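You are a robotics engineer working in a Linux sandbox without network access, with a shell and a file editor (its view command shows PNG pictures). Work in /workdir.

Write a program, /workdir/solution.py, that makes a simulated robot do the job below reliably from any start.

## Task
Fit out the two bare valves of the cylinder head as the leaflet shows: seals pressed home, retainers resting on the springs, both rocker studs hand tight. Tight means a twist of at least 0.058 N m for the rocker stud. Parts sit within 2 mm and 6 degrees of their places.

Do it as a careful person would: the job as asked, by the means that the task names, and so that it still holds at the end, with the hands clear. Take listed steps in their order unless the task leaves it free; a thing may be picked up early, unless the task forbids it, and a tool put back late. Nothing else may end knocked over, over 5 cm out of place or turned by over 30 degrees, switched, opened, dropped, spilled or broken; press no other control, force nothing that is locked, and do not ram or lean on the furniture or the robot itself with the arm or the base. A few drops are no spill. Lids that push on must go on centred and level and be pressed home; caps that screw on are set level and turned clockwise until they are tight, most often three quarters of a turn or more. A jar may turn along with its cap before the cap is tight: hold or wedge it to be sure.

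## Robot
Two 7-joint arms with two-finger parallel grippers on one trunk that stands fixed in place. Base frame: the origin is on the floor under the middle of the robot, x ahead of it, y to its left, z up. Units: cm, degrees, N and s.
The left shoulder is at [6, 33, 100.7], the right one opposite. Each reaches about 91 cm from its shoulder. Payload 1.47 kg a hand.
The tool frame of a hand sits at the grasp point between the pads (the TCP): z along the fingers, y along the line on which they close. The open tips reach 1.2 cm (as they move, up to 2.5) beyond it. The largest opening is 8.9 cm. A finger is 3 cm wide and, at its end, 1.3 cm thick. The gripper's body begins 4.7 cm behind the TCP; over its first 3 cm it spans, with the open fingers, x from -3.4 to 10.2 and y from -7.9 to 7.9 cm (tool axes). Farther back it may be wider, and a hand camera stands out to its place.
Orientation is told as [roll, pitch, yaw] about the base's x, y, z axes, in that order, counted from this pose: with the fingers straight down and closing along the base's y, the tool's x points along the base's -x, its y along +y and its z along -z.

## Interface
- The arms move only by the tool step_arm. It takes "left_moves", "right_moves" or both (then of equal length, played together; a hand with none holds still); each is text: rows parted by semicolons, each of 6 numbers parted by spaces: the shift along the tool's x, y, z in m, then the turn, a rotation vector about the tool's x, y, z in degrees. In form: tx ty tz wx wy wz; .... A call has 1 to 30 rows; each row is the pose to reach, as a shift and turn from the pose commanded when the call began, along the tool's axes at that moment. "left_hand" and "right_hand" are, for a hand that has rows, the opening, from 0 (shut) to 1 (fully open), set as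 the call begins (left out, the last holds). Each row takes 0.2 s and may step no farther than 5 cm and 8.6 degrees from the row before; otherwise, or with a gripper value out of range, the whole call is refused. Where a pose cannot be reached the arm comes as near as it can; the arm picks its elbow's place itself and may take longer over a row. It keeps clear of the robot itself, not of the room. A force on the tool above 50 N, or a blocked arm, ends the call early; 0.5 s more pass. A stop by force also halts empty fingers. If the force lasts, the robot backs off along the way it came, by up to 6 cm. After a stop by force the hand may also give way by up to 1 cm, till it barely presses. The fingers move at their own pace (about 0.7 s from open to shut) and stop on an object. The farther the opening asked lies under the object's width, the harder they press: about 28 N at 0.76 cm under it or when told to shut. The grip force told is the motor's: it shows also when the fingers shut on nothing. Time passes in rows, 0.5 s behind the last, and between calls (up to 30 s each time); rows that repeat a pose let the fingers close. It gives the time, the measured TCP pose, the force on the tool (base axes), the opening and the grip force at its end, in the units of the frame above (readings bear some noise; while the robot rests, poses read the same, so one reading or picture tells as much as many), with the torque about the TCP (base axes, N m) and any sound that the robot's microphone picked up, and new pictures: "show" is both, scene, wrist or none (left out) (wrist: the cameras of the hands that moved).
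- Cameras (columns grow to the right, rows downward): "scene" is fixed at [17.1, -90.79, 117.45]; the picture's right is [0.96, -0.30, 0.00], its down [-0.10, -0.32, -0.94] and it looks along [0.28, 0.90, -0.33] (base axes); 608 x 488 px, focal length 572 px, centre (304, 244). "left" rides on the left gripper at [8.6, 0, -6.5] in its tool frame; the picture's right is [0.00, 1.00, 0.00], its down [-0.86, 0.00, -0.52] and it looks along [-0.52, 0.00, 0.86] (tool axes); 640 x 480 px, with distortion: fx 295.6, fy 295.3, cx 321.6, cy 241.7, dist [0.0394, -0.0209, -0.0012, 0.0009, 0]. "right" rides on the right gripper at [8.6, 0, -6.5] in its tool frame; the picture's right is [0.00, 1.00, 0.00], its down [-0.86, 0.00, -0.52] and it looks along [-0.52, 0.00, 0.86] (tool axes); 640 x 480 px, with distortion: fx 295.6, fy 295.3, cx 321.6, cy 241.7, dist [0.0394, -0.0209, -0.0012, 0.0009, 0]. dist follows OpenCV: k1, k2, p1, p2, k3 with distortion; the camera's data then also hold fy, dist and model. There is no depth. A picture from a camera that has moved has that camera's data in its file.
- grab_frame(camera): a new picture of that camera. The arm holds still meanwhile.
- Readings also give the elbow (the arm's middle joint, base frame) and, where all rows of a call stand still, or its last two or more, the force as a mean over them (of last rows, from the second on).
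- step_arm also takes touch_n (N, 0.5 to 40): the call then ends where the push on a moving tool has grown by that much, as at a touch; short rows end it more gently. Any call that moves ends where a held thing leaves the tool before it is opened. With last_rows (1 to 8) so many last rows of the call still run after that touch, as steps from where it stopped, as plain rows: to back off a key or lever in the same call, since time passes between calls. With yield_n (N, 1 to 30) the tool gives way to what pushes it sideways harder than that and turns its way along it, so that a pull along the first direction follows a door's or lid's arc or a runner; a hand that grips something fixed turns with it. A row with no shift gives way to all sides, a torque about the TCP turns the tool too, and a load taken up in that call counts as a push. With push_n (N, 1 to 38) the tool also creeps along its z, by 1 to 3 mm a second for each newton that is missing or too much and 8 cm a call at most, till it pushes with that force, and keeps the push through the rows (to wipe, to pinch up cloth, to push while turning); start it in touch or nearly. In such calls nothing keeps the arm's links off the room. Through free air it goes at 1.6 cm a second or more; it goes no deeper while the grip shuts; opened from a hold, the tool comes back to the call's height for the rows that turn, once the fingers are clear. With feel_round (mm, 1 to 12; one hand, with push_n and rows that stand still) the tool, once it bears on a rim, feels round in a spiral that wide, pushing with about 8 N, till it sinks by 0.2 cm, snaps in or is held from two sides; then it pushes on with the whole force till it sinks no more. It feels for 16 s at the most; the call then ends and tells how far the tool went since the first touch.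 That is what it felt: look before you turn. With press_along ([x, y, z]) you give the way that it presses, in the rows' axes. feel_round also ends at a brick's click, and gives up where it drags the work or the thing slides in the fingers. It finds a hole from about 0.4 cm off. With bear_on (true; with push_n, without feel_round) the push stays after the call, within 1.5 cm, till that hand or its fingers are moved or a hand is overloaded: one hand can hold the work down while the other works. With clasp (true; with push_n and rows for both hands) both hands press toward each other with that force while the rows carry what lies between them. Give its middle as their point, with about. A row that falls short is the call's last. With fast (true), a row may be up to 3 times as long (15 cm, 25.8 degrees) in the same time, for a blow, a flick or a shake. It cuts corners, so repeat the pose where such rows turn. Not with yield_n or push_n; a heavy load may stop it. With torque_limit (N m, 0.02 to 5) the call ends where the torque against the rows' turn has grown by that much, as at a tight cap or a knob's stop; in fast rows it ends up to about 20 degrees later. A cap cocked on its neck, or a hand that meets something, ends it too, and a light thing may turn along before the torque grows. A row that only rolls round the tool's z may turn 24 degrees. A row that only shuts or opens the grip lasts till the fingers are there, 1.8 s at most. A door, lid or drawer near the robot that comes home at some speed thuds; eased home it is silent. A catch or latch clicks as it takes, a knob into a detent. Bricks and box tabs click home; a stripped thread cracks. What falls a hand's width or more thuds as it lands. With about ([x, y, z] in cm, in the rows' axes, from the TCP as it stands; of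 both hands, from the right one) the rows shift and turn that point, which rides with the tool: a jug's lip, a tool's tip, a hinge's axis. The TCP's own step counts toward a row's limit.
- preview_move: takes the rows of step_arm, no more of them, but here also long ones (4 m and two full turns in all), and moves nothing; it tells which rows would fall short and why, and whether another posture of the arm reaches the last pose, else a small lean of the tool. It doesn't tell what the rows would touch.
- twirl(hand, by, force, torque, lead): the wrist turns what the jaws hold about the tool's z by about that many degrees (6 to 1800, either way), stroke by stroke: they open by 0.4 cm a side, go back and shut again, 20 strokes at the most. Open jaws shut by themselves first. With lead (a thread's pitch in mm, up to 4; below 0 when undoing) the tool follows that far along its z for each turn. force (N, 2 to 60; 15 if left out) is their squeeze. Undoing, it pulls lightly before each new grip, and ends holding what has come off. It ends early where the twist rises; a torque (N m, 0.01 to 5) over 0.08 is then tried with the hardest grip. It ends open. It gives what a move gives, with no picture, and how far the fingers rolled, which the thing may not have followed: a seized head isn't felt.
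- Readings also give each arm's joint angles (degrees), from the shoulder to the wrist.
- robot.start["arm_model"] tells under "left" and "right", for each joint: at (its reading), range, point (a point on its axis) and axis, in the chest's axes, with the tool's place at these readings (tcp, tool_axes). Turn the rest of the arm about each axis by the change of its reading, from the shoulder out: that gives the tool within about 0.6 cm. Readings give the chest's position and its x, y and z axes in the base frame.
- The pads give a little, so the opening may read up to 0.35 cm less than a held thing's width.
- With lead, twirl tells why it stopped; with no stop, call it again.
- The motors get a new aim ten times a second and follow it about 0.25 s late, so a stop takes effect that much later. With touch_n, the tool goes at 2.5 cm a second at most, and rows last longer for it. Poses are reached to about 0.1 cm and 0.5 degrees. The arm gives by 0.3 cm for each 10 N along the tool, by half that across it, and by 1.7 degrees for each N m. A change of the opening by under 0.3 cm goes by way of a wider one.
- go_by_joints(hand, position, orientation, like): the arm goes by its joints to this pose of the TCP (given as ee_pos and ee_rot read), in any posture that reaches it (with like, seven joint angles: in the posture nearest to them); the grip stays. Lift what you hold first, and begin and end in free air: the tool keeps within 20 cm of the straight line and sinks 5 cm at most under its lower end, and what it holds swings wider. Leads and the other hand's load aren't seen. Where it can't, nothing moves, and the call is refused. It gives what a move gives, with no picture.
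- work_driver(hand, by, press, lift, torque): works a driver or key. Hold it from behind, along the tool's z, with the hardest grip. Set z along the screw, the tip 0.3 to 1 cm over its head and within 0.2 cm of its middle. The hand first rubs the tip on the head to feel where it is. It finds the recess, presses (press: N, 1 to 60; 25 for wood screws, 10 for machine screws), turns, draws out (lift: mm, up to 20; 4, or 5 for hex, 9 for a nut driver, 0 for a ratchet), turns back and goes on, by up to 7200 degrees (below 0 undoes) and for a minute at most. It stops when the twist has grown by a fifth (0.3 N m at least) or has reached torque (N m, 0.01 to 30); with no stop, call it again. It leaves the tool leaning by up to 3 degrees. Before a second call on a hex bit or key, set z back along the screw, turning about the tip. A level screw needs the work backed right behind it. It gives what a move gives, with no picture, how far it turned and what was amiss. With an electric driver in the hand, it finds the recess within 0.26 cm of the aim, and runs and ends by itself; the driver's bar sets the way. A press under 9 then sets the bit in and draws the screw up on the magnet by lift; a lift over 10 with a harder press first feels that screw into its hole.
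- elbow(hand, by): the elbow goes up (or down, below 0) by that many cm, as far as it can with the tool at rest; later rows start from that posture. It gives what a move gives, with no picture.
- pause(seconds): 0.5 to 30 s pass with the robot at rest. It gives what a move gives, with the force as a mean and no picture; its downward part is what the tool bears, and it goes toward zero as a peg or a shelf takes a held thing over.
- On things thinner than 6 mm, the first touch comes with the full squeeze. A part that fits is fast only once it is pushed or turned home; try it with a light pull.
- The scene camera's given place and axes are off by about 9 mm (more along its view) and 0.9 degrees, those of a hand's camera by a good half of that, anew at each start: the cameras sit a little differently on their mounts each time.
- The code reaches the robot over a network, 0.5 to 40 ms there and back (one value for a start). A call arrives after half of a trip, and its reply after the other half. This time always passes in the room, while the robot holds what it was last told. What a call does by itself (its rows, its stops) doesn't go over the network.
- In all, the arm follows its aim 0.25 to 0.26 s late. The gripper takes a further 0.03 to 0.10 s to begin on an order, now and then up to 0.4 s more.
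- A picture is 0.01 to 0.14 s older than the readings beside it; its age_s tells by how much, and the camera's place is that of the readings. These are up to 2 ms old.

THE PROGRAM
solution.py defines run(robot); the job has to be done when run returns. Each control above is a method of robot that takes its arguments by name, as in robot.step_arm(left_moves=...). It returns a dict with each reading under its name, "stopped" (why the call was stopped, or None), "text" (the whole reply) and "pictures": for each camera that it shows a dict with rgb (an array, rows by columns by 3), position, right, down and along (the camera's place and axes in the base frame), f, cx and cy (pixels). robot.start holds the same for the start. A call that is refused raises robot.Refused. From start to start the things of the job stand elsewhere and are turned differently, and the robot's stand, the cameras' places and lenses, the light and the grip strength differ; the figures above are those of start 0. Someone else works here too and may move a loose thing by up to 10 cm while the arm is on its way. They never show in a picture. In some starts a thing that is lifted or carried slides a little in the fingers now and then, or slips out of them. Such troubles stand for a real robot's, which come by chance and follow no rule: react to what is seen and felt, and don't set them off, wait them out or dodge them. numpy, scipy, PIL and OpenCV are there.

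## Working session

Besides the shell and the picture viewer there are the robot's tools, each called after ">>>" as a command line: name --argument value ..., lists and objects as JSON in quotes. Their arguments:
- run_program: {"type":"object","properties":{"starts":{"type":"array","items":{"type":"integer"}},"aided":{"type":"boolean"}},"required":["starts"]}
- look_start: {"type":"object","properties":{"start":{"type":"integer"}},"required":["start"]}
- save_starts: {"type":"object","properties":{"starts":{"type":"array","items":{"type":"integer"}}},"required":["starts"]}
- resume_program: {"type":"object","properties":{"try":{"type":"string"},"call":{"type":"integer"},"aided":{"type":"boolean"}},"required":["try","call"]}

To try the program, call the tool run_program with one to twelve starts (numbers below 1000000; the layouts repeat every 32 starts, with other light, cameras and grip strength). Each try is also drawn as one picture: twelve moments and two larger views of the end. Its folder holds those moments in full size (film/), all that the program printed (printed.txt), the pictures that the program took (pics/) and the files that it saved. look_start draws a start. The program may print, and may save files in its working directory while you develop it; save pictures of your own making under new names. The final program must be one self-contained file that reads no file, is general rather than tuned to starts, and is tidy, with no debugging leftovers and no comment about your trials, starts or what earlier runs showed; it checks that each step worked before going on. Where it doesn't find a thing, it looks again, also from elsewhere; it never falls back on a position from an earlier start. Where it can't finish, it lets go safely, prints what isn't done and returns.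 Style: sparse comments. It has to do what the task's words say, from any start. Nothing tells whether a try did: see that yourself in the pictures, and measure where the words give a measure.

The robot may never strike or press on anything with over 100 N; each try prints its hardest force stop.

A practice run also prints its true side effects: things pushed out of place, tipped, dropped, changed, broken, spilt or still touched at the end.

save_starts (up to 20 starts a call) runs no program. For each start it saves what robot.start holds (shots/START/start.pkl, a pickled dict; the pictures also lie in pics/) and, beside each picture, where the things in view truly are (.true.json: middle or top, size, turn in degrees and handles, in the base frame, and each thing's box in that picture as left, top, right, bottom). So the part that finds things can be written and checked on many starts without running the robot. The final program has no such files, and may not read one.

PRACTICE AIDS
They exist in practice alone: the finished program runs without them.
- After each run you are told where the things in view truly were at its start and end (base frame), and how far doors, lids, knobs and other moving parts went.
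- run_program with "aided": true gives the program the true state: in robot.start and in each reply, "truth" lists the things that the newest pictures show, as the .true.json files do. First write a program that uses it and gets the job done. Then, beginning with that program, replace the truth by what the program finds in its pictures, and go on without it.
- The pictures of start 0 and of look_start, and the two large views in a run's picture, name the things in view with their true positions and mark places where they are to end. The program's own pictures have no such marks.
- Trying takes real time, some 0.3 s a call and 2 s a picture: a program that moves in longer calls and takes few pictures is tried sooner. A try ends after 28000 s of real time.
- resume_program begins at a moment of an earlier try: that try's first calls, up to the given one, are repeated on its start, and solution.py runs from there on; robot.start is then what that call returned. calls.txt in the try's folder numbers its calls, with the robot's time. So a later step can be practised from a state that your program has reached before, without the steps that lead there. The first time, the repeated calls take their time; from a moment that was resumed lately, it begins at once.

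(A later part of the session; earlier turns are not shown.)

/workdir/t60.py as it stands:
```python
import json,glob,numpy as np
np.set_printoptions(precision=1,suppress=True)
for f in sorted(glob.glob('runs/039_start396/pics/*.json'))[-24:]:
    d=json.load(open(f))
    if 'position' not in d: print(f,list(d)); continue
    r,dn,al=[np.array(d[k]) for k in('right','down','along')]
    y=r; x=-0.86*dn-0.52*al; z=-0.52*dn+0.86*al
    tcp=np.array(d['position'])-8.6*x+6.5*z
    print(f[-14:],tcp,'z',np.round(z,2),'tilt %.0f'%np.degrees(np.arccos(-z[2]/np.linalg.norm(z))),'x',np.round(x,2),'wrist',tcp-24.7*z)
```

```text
truly, at the end (base frame, cm): brass spring seat middle [65.5, -0.7, 84.6], turned 67.0 degrees; black valve spring middle [65.5, -0.7, 86.9], turned 97.0 degrees; silver spring retainer middle [65.5, -0.8, 89.4], turned 115.0 degrees; brass spring seat middle [65.5, 4.0, 84.7], turned 78.0 degrees; black valve spring middle [65.6, 3.9, 87.1], turned -50.0 degrees; silver spring retainer middle [65.5, 4.0, 89.5], turned 148.0 degrees; red spring shim middle [65.5, 4.0, 84.3], turned 125.0 degrees; black guide plate middle [71.2, 1.6, 87.0], turned -90.0 degrees; blue stem seal middle [65.5, -0.8, 86.0], turned -155.0 degrees; rocker stud middle [70.1, -0.8, 88.2], turned 74.0 degrees; blue stem seal middle [65.5, 4.0, 86.0], turned 154.0 degrees; rocker stud middle [70.1, 4.0, 88.2], turned -125.0 degrees; white mailer front wall middle [44.2, 70.0, 73.1], turned to 0.0 degrees (shut 90.0, open 0.0); white mailer right front ear middle [44.3, 59.8, 73.1], turned to -0.0 degrees (shut 90.0, open 0.0); white mailer left front ear middle [44.3, 80.3, 73.1], turned to -0.0 degrees (shut 90.0, open 0.0); white mailer middle [52.5, 70.0, 73.1], turned -90.0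 degrees
truly, parts that move: white mailer front wall turns from 90 (shut) to 0 (open) degrees: 0 at the start, 0 to 0 on the way, 0 at the end; white mailer right front ear turns from 90 (shut) to 0 (open) degrees: -0 at the start, -0 to -0 on the way, -0 at the end; white mailer left front ear turns from 90 (shut) to 0 (open) degrees: -0 at the start, -0 to -0 on the way, -0 at the end; white mailer right inner wall turns from 90 (shut) to 0 (open) degrees: -0 at the start, -0 to -0 on the way, -0 at the end; white mailer right outer wall turns from 90 (shut) to 0 (open) degrees: -0 at the start, -0 to -0 on the way, -0 at the end; white mailer right wall top turns from 90 (shut) to 0 (open) degrees: -0 at the start, -0 to -0 on the way, -0 at the end
done: fit the shim
done: fit the guide plate
done: fit the left seat
done: fit the right seat
done: fit the left stud
done: fit the right stud
done: screw in the left stud
done: screw in the right stud
the left stud holds a twist of 0.21 N m
done: tighten the left stud
the right stud holds a twist of 0.15 N m
done: tighten the right stud
done: fit the left seal
done: fit the right seal
done: fit the left spring
done: fit the right spring
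done: fit the left retainer
done: fit the right retainer

start 421: the program ran to its end; ended at 988 s after 433 calls; force stops 0; side effects: none; picture: runs/045_start421/film.png
truly, at the start (base frame, cm): brass spring seat middle [43.5, 27.2, 76.0], turned 90.0 degrees; black valve spring middle [50.3, 33.1, 75.5], turned -59.0 degrees; silver spring retainer middle [43.5, 1.1, 75.8], turned 90.0 degrees; brass spring seat middle [42.7, 20.5, 75.6], turned 85.0 degrees; black valve spring middle [35.4, -9.4, 74.5], turned 93.0 degrees; silver spring retainer middle [43.5, -3.5, 75.8], turned 90.0 degrees; red spring shim middle [43.5, 32.0, 75.7], turned 90.0 degrees; black guide plate middle [44.7, -16.3, 76.4], turned -91.0 degrees; blue stem seal middle [51.4, 6.6, 73.7], turned -85.0 degrees; rocker stud middle [35.0, -1.8, 75.9], turned -3.0 degrees; blue stem seal middle [37.3, 5.9, 73.7], turned -103.0 degrees; rocker stud middle [36.0, -18.0, 75.9], turned -62.0 degrees
truly, at the end (base frame, cm): black valve spring middle [60.5, 13.9, 87.1], turned 151.0 degrees; silver spring retainer middle [60.5, 9.1, 89.4], turned 120.0 degrees; brass spring seat middle [60.5, 9.2, 84.6], turned -135.0 degrees; black valve spring middle [60.5, 9.1, 86.9], turned 45.0 degrees; silver spring retainer middle [60.5, 13.9, 89.5], turned 121.0 degrees; black guide plate middle [66.3, 11.7, 87.0], turned -90.0 degrees; rocker stud middle [65.1, 14.0, 88.2], turned 116.0 degrees; blue stem seal middle [60.5, 14.0, 86.0], turned -144.0 degrees; rocker stud middle [65.1, 9.2, 88.2], turned 61.0 degrees; black cover nut middle [55.8, -62.3, 82.7], turned -90.0 degrees; black cover nut middle [59.3, -62.3, 82.7], turned -90.0 degrees; gold pump cover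 middle [57.5, -57.9, 81.4], turned -90.0 degrees; white mailer right front ear middle [39.3, 69.8, 73.1], turned to -0.0 degrees (shut 90.0, open 0.0); black cover nut middle [57.5, -53.4, 82.7], turned -90.0 degrees; white mailer right outer wall middle [47.5, 68.5, 73.1], turned to -0.0 degrees (shut 90.0, open 0.0); white mailer right wall top middle [47.5, 65.0, 73.1], turned to -0.0 degrees (shut 90.0, open 0.0)
truly, parts that move: white mailer right front ear turns from 90 (shut) to 0 (open) degrees: -0 at the start, -0 to -0 on the way, -0 at the end; white mailer right inner wall turns from 90 (shut) to 0 (open) degrees: -0 at the start, -0 to -0 on the way, -0 at the end; white mailer right wall top turns from 90 (shut) to 0 (open) degrees: -0 at the start, -0 to -0 on the way, -0 at the end; white mailer right outer wall turns from 90 (shut) to 0 (open) degrees: -0 at the start, -0 to -0 on the way, -0 at the end; white mailer front wall turns from 90 (shut) to 0 (open) degrees: 0 at the start, 0 to 0 on the way, 0 at the end
done: fit the shim
done: fit the guide plate
done: fit the left seat
done: fit the right seat
done: fit the left stud
done: fit the right stud
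done: screw in the left stud
done: screw in the right stud
the left stud holds a twist of 0.27 N m
done: tighten the left stud
the right stud holds a twist of 0.19 N m
done: tighten the right stud
done: fit the left seal
done: fit the right seal
done: fit the left spring
the fingers met something on their way to the spring
done: fit the right spring
done: fit the left retainer
done: fit the right retainer

start 422: the program ran to its end; ended at 1686 s after 637 calls; force stops 0; side effects: none; picture: runs/045_start422/film.png
truly, at the start (base frame, cm): brass spring seat middle [48.5, 7.2, 76.0], turned 90.0 degrees; black valve spring middle [42.3, 1.7, 75.5], turned -80.0 degrees; silver spring retainer middle [48.3, -16.3, 75.2], turned 92.0 degrees; brass spring seat middle [48.5, 2.6, 76.0], turned 90.0 degrees; black valve spring middle [53.2, -24.1, 75.5], turned 10.0 degrees; silver spring retainer middle [48.3, -29.5, 75.1], turned 96.0 degrees; red spring shim middle [48.5, 12.0, 75.7], turned 90.0 degrees; black guide plate middle [49.5, -38.1, 76.4], turned -92.0 degrees; blue stem seal middle [56.2, 1.0, 73.7], turned 44.0 degrees; rocker stud middle [43.6, -24.1, 75.9], turned 17.0 degrees; blue stem seal middle [40.7, -6.5, 73.7], turned -157.0 degrees; rocker stud middle [43.4, -38.8, 75.9], turned -24.0 degrees; white mailer right inner wall middle [52.5, 41.6, 73.1], turned to -0.0 degrees (shut 90.0, open 0.0)
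truly, at the end (base frame, cm): brass spring seat middle [65.5, -10.7, 84.6], turned -100.0 degrees; black valve spring middle [42.3, 1.7, 75.5], turned -80.0 degrees; silver spring retainer middle [48.3, -16.3, 75.2], turned 92.0 degrees; brass spring seat middle [65.5, -6.0, 84.7], turned 80.0 degrees; black valve spring middle [53.2, -24.1, 75.5], turned 10.0 degrees; silver spring retainer middle [48.3, -29.5, 75.1], turned 96.0 degrees; blue stem seal middle [57.6, 0.6, 73.7], turned 40.0 degrees; rocker stud middle [70.1, -6.0, 88.2], turned 29.0 degrees; blue stem seal middle [65.5, -6.0, 86.0], turned 64.0 degrees; white mailer left front ear middle [44.3, 70.3, 73.1], turned to -0.0 degrees (shut 90.0, open 0.0); white mailer front wall middle [44.2, 60.0, 73.1], turned to 0.0 degrees (shut 90.0, open 0.0); white mailer left outer wall middle [52.5, 71.5, 73.1], turned to -0.0 degrees (shut 90.0, open 0.0); white mailer middle [52.5, 60.0, 73.1], turned -90.0 degrees; white mailer right front ear middle [44.3, 49.8, 73.1], turned to -0.0 degrees (shut 90.0, open 0.0); white mailer left inner wall middle [52.5, 78.4, 73.1], turned to -0.0 degrees (shut 90.0, open 0.0); white mailer left back ear middle [60.6, 70.3, 73.1], turned to 0.0 degrees (shut 90.0, open 0.0)
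truly, parts that move: white mailer right inner wall turns from 90 (shut) to 0 (open) degrees: -0 at the start, -0 to -0 on the way, -0 at the end; white mailer left front ear turns from 90 (shut) to 0 (open) degrees: -0 at the start, -0 to -0 on the way, -0 at the end; white mailer front wall turns from 90 (shut) to 0 (open) degrees: 0 at the start, 0 to 0 on the way, 0 at the end; white mailer left outer wall turns from 90 (shut) to 0 (open) degrees: -0 at the start, -0 to -0 on the way, -0 at the end; white mailer right wall top turns from 90 (shut) to 0 (open) degrees: -0 at the start, -0 to -0 on the way, -0 at the end; white mailer right outer wall turns from 90 (shut) to 0 (open) degrees: -0 at the start, -0 to -0 on the way, -0 at the end; white mailer right front ear turns from 90 (shut) to 0 (open) degrees: -0 at the start, -0 to -0 on the way, -0 at the end; white mailer left inner wall turns from 90 (shut) to 0 (open) degrees: -0 at the start, -0 to -0 on the way, -0 at the end
done: fit the shim
done: fit the guide plate
done: fit the left seat
done: fit the right seat
done: fit the left stud
done: fit the right stud
done: screw in the left stud
done: screw in the right stud
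the left stud holds a twist of 0.22 N m
done: tighten the left stud
the right stud holds a twist of 0.14 N m
done: tighten the right stud
done: fit the left seal
the fingers missed the seal
not done: fit the right seal, fit the left spring, fit the right spring, fit the left retainer, fit the right retainer

start 423: the program ran to its end; ended at 689 s after 362 calls; force stops 0; side effects: none; picture: runs/045_start423/film.png
truly, at the start (base frame, cm): brass spring seat middle [38.5, 27.2, 76.0], turned 90.0 degrees; black valve spring middle [31.6, 38.0, 75.5], turned 153.0 degrees; silver spring retainer middle [38.5, 1.1, 75.8], turned 90.0 degrees; brass spring seat middle [38.5, 22.6, 76.0], turned 90.0 degrees; black valve spring middle [44.1, 10.4, 75.5], turned 72.0 degrees; silver spring retainer middle [38.5, -3.5, 75.8], turned 90.0 degrees; red spring shim middle [38.5, 32.0, 75.7], turned 90.0 degrees; black guide plate middle [39.3, -17.2, 76.4], turned -90.0 degrees; blue stem seal middle [35.8, 16.1, 75.3], turned 125.0 degrees; rocker stud middle [35.4, -25.6, 75.9], turned 90.0 degrees; blue stem seal middle [32.2, 12.2, 73.7], turned -81.0 degrees; rocker stud middle [33.4, -5.2, 75.9], turned -78.0 degrees
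truly, at the end (base frame, cm): brass spring seat middle [55.5, 9.2, 84.6], turned 61.0 degrees; black valve spring middle [55.6, 14.0, 87.1], turned 96.0 degrees; silver spring retainer middle [55.6, 13.9, 89.5], turned 118.0 degrees; black valve spring middle [55.5, 9.2, 86.9], turned 123.0 degrees; silver spring retainer middle [55.5, 9.2, 89.4], turned 120.0 degrees; black guide plate middle [61.2, 11.6, 87.0], turned -90.0 degrees; rocker stud middle [60.1, 9.2, 88.2], turned -151.0 degrees; blue stem seal middle [55.5, 14.0, 86.0], turned -131.0 degrees; rocker stud middle [60.1, 14.0, 88.2], turned 42.0 degrees; black cover nut middle [50.8, -62.3, 82.7], turned -90.0 degrees; black cover nut middle [54.3, -62.3, 82.7], turned -90.0 degrees; gold pump cover middle [52.5, -57.9, 81.4], turned -90.0 degrees; black cover nut middle [52.5, -53.4, 82.7], turned -90.0 degrees; blue gear housing middle [52.5, -57.9, 79.2], turned -90.0 degrees; white mailer right front ear middle [34.3, 69.8, 73.1], turned to -0.0 degrees (shut 90.0, open 0.0); white mailer right outer wall middle [42.5, 68.5, 73.1], turned to -0.0 degrees (shut 90.0, open 0.0)
truly, parts that move: white mailer right inner wall turns from 90 (shut) to 0 (open) degrees: -0 at the start, -0 to -0 on the way, -0 at the end; white mailer right wall top turns from 90 (shut) to 0 (open) degrees: -0 at the start, -0 to -0 on the way, -0 at the end; white mailer right outer wall turns from 90 (shut) to 0 (open) degrees: -0 at the start, -0 to -0 on the way, -0 at the end; white mailer right front ear turns from 90 (shut) to 0 (open) degrees: -0 at the start, -0 to -0 on the way, -0 at the end
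done: fit the shim
done: fit the guide plate
done: fit the left seat
done: fit the right seat
done: fit the left stud
done: fit the right stud
done: screw in the left stud
done: screw in the right stud
the left stud holds a twist of 0.21 N m
done: tighten the left stud
the right stud holds a twist of 0.23 N m
done: tighten the right stud
done: fit the left seal
done: fit the right seal
done: fit the left spring
done: fit the right spring
done: fit the left retainer
done: fit the right retainer

start 424: the program ran to its end; ended at 861 s after 420 calls; force stops 0; side effects: none; picture: runs/045_start424/film.png
truly, at the start (base frame, cm): brass spring seat middle [38.5, 17.2, 76.0], turned 90.0 degrees; black valve spring middle [32.6, -29.1, 75.5], turned 99.0 degrees; silver spring retainer middle [38.5, -8.9, 75.8], turned 90.0 degrees; brass spring seat middle [38.5, 12.6, 76.0], turned 90.0 degrees; black valve spring middle [44.0, -3.0, 74.5], turned 89.0 degrees; silver spring retainer middle [38.0, -18.0, 75.1], turned 87.0 degrees; red spring shim middle [38.5, 22.0, 75.7], turned 90.0 degrees; black guide plate middle [39.3, -28.0, 76.4], turned -90.0 degrees; blue stem seal middle [33.7, -1.5, 73.7], turned 163.0 degrees; rocker stud middle [37.9, -36.0, 75.9], turned 67.0 degrees; blue stem seal middle [31.0, -16.3, 73.7], turned 156.0 degrees; rocker stud middle [44.9, 7.2, 75.9], turned 171.0 degrees; green stem seal box middle [57.5, 47.5, 73.9], turned -95.0 degrees; white mailer right inner wall middle [42.5, 51.6, 73.1], turned to -0.0 degrees (shut 90.0, open 0.0)
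truly, at the end (base frame, cm): brass spring seat middle [55.5, 4.0, 84.7], turned 123.0 degrees; black valve spring middle [55.5, 4.0, 87.1], turned 114.0 degrees; silver spring retainer middle [55.6, -0.8, 89.4], turned 130.0 degrees; brass spring seat middle [55.5, -0.8, 84.6], turned 7.0 degrees; black valve spring middle [55.6, -0.8, 86.9], turned 175.0 degrees; silver spring retainer middle [55.6, 3.9, 89.5], turned 87.0 degrees; black guide plate middle [61.2, 1.6, 87.0], turned -90.0 degrees; rocker stud middle [60.1, 4.0, 88.2], turned 161.0 degrees; blue stem seal middle [55.5, 4.0, 86.0], turned 75.0 degrees; rocker stud middle [60.1, -0.8, 88.2], turned -75.0 degrees; black cover nut middle [50.8, -72.3, 82.7], turned -90.0 degrees; black cover nut middle [52.5, -63.4, 82.7], turned -90.0 degrees; gold pump cover middle [52.5, -67.9, 81.4], turned -90.0 degrees; blue gear housing middle [52.5, -67.9, 79.2], turned -90.0 degrees; white mailer front wall middle [34.2, 70.0, 73.1], turned to 0.0 degrees (shut 90.0, open 0.0); white mailer middle [42.5, 70.0, 73.1], turned -90.0 degrees
truly, parts that move: white mailer right inner wall turns from 90 (shut) to 0 (open) degrees: -0 at the start, -0 to -0 on the way, -0 at the end; white mailer right front ear turns from 90 (shut) to 0 (open) degrees: -0 at the start, -0 to -0 on the way, -0 at the end; white mailer right outer wall turns from 90 (shut) to 0 (open) degrees: -0 at the start, -0 to -0 on the way, -0 at the end; white mailer right wall top turns from 90 (shut) to 0 (open) degrees: -0 at the start, -0 to -0 on the way, -0 at the end; white mailer front wall turns from 90 (shut) to 0 (open) degrees: 0 at the start, 0 to 0 on the way, 0 at the end
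done: fit the shim
done: fit the guide plate
the seat slipped from the fingers
done: fit the left seat
done: fit the right seat
done: fit the left stud
done: fit the right stud
done: screw in the left stud
done: screw in the right stud
the left stud holds a twist of 0.19 N m
done: tighten the left stud
the right stud holds a twist of 0.12 N m
done: tighten the right stud
done: fit the left seal
done: fit the right seal
done: fit the left spring
done: fit the right spring
done: fit the left retainer
done: fit the right retainer

start 425: the program ran to its end; ended at 775 s after 386 calls; force stops 0; side effects: none; picture: runs/045_start425/film.png
truly, at the start (base frame, cm): brass spring seat middle [38.5, 12.2, 76.0], turned 90.0 degrees; black valve spring middle [47.6, 20.6, 75.5], turned -80.0 degrees; silver spring retainer middle [38.6, -12.2, 75.4], turned 96.0 degrees; brass spring seat middle [38.5, 7.6, 76.0], turned 90.0 degrees; black valve spring middle [44.3, -0.4, 74.6], turned -93.0 degrees; silver spring retainer middle [38.5, -18.5, 75.8], turned 90.0 degrees; red spring shim middle [38.5, 17.0, 75.7], turned 90.0 degrees; black guide plate middle [39.3, -32.2, 76.4], turned -90.0 degrees; blue stem seal middle [34.0, 6.1, 73.7], turned 80.0 degrees; rocker stud middle [33.8, -19.1, 75.9], turned -34.0 degrees; blue stem seal middle [34.3, -0.1, 73.7], turned -162.0 degrees; rocker stud middle [33.8, -12.9, 75.9], turned 159.0 degrees; green stem seal box middle [57.5, 42.5, 73.9], turned -95.0 degrees
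truly, at the end (base frame, cm): brass spring seat middle [55.6, -5.8, 84.6], turned 119.0 degrees; black valve spring middle [55.5, -0.9, 87.1], turned 128.0 degrees; silver spring retainer middle [55.5, -1.0, 89.5], turned 113.0 degrees; black valve spring middle [55.6, -5.9, 86.9], turned 155.0 degrees; silver spring retainer middle [55.6, -5.9, 89.4], turned 130.0 degrees; black guide plate middle [61.3, -3.4, 87.0], turned -90.0 degrees; blue stem seal middle [55.5, -5.8, 86.0], turned 118.0 degrees; rocker stud middle [60.1, -1.0, 88.2], turned 28.0 degrees; blue stem seal middle [55.5, -1.0, 86.0], turned 157.0 degrees; rocker stud middle [60.1, -5.8, 88.2], turned -144.0 degrees; black cover nut middle [52.5, -68.4, 82.7], turned -90.0 degrees; black cover nut middle [50.7, -77.3, 82.7], turned -90.0 degrees; gold pump cover middle [52.5, -73.0, 81.4], turned -90.0 degrees; black cover nut middle [54.2, -77.3, 82.7], turned -90.0 degrees; blue gear housing middle [52.5, -73.0, 79.2], turned -90.0 degrees; white mailer front wall middle [34.2, 65.0, 73.1], turned to 0.0 degrees (shut 90.0, open 0.0)
truly, parts that move: white mailer front wall turns from 90 (shut) to 0 (open) degrees: 0 at the start, 0 to 0 on the way, 0 at the end; white mailer left front ear turns from 90 (shut) to 0 (open) degrees: -0 at the start, -0 to -0 on the way, -0 at the end; white mailer left outer wall turns from 90 (shut) to 0 (open) degrees: -0 at the start, -0 to -0 on the way, -0 at the end; white mailer right inner wall turns from 90 (shut) to 0 (open) degrees: -0 at the start, -0 to -0 on the way, -0 at the end; white mailer right wall top turns from 90 (shut) to 0 (open) degrees: -0 at the start, -0 to -0 on the way, -0 at the end; white mailer right outer wall turns from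 90 (shut) to 0 (open) degrees: -0 at the start, -0 to -0 on the way, -0 at the end; white mailer right front ear turns from 90 (shut) to 0 (open) degrees: -0 at the start, -0 to -0 on the way, -0 at the end
done: fit the shim
done: fit the guide plate
done: fit the left seat
done: fit the right seat
done: fit the left stud
done: fit the right stud
done: screw in the left stud
done: screw in the right stud
the left stud holds a twist of 0.21 N m
done: tighten the left stud
the right stud holds a twist of 0.15 N m
done: tighten the right stud
done: fit the left seal
done: fit the right seal
done: fit the left spring
done: fit the right spring
done: fit the left retainer
done: fit the right retainer
```

View /workdir/runs/045_start422/film.png

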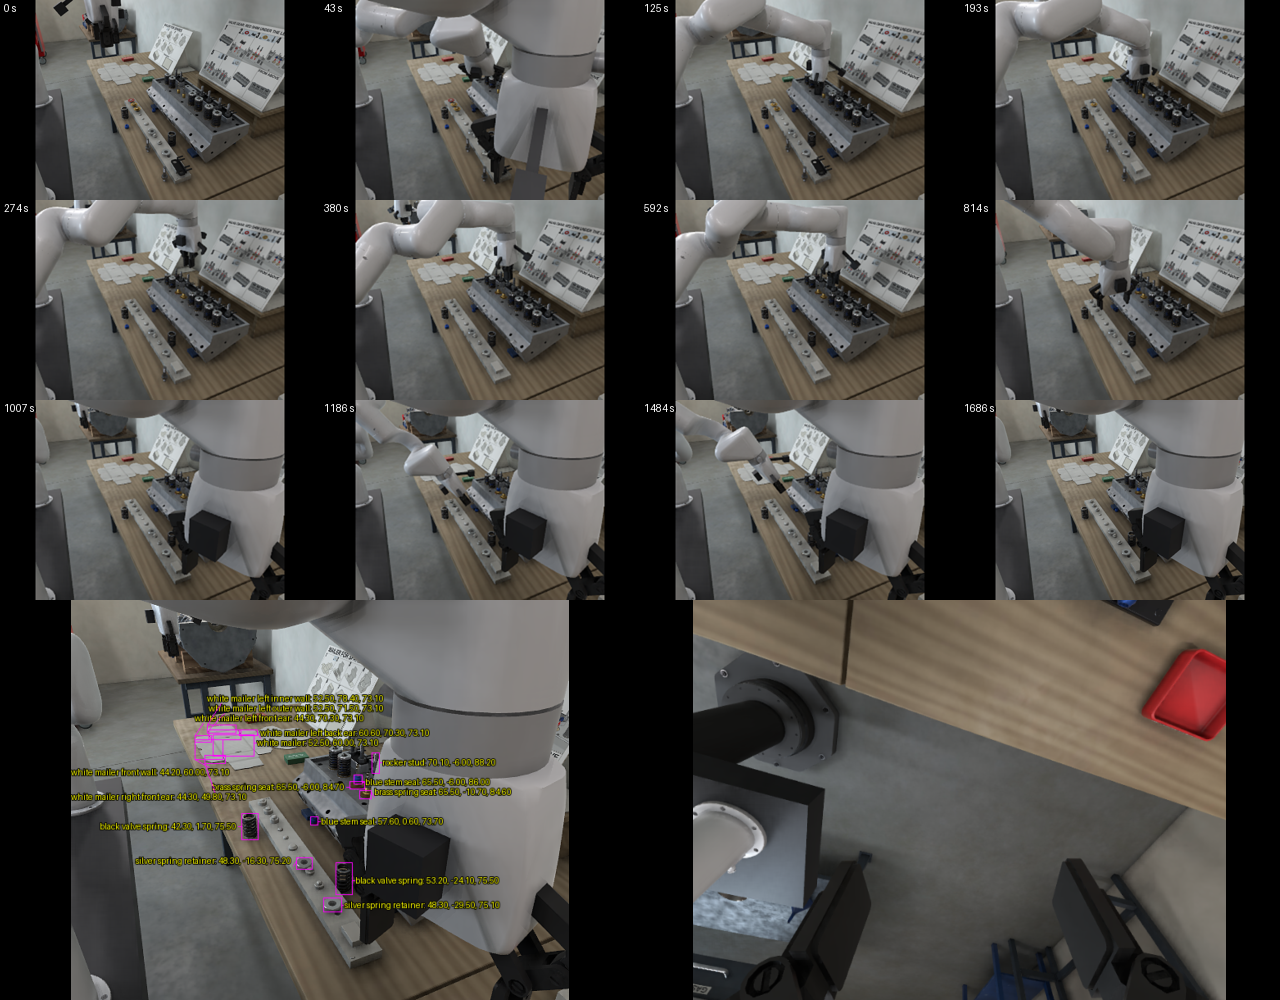

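```bash
cd /workdir && sed -i 's#039_start396#045_start422#; s/\[-24:\]/[-95:]/' t60.py && python3 t60.py | awk '{$1=substr($1,length($1)-13); print}' | cut -c1-70 | grep -v -E " (89|90|91|92|93|94|95|96|97|87|88)\.[0-9] ?\]" ; grep -h -E "seal.*(-9\.[0-9]|-8\.[0-9])|fish" runs/*_start{6,38,70,102,134,166,198,230,262,294,326}/dev.txt 2>/dev/null | grep -E "plan|fish" | cut -c1-160
```

```text
459_right.json [ 57.2 -14.3 97. ] z [ 0.4 -0.4 -0.8] tilt 35 x [ 0.5 -
/466_left.json [51.4 0.7 81.2] z [ 0.5 0. -0.9] tilt 30 x [0.9 0. 0.5]
/489_left.json [ 45.1 -12.7 91. ] z [-0. -0.2 -1. ] tilt 12 x [ 0. -1.
/501_left.json [51.8 0.4 81.3] z [ 0.5 0. -0.9] tilt 30 x [ 0.9 -0. 0.
/504_left.json [51.2 0.9 81.6] z [ 0.5 0. -0.9] tilt 30 x [ 0.9 -0. 0.
533_right.json [ 55.2 -12.2 92. ] z [ 0.4 -0.4 -0.8] tilt 35 x [ 0.5 -
/538_left.json [51.6 0.5 81.3] z [ 0.5 0. -0.9] tilt 30 x [ 0.9 -0. 0.
/540_left.json [51.5 0.5 81.4] z [ 0.5 -0. -0.9] tilt 30 x [ 0.9 -0. 0
/558_left.json [44.4 6.3 92. ] z [ 0. 0.2 -1. ] tilt 12 x [0. 1. 0.2] 
/567_left.json [ 54.1 -11.7 96. ] z [ 0.4 0.4 -0.8] tilt 35 x [0.5 0.6
/584_left.json [51.9 1. 81.3] z [ 0.5 0. -0.9] tilt 30 x [0.9 0. 0.5] 
/586_left.json [51.4 0.4 81.3] z [ 0.5 -0. -0.9] tilt 30 x [ 0.9 -0. 0
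615_right.json [ 57.1 -14.2 97. ] z [ 0.4 -0.4 -0.8] tilt 35 x [ 0.5 -
/621_left.json [51.6 0.4 81. ] z [ 0.5 0. -0.9] tilt 30 x [ 0.9 -0. 0.
/623_left.json [51.3 0.3 81.3] z [ 0.5 -0. -0.9] tilt 30 x [ 0.9 -0. 0
/663_left.json [51.4 0.6 81.3] z [ 0.5 0. -0.9] tilt 30 x [0.9 0. 0.5]
/682_left.json [43.1 12.5 89. ] z [ 0. -0.2 -1. ] tilt 12 x [-0. -1. 0
133  278 plan == seal [ -9.3  15.  -10.4] right b32 e0.9/-0.4 c9.2(3.5,2.9,0.9) t32 gap0.7 way5 
```

```bash
cd /workdir && cmp solution.py bak/solution_044.py && echo SAME && wc -l solution.py && python3 -m py_compile solution.py && echo COMPILES && grep -nE "truth|open\(|DEV|imwrite|np\.save|pickle" solution.py | head; ls -t | head -20
```

```text
SAME
1902 solution.py
COMPILES
__pycache__
t60.py
runs
t65.py
v
o64.txt
main.py
bak
solution.py
o62.txt
o63.txt
t63.py
x11.py
t62.py
ed15b.py
ed15.py
t61.py
diag.py
x10.py
ed.py
```

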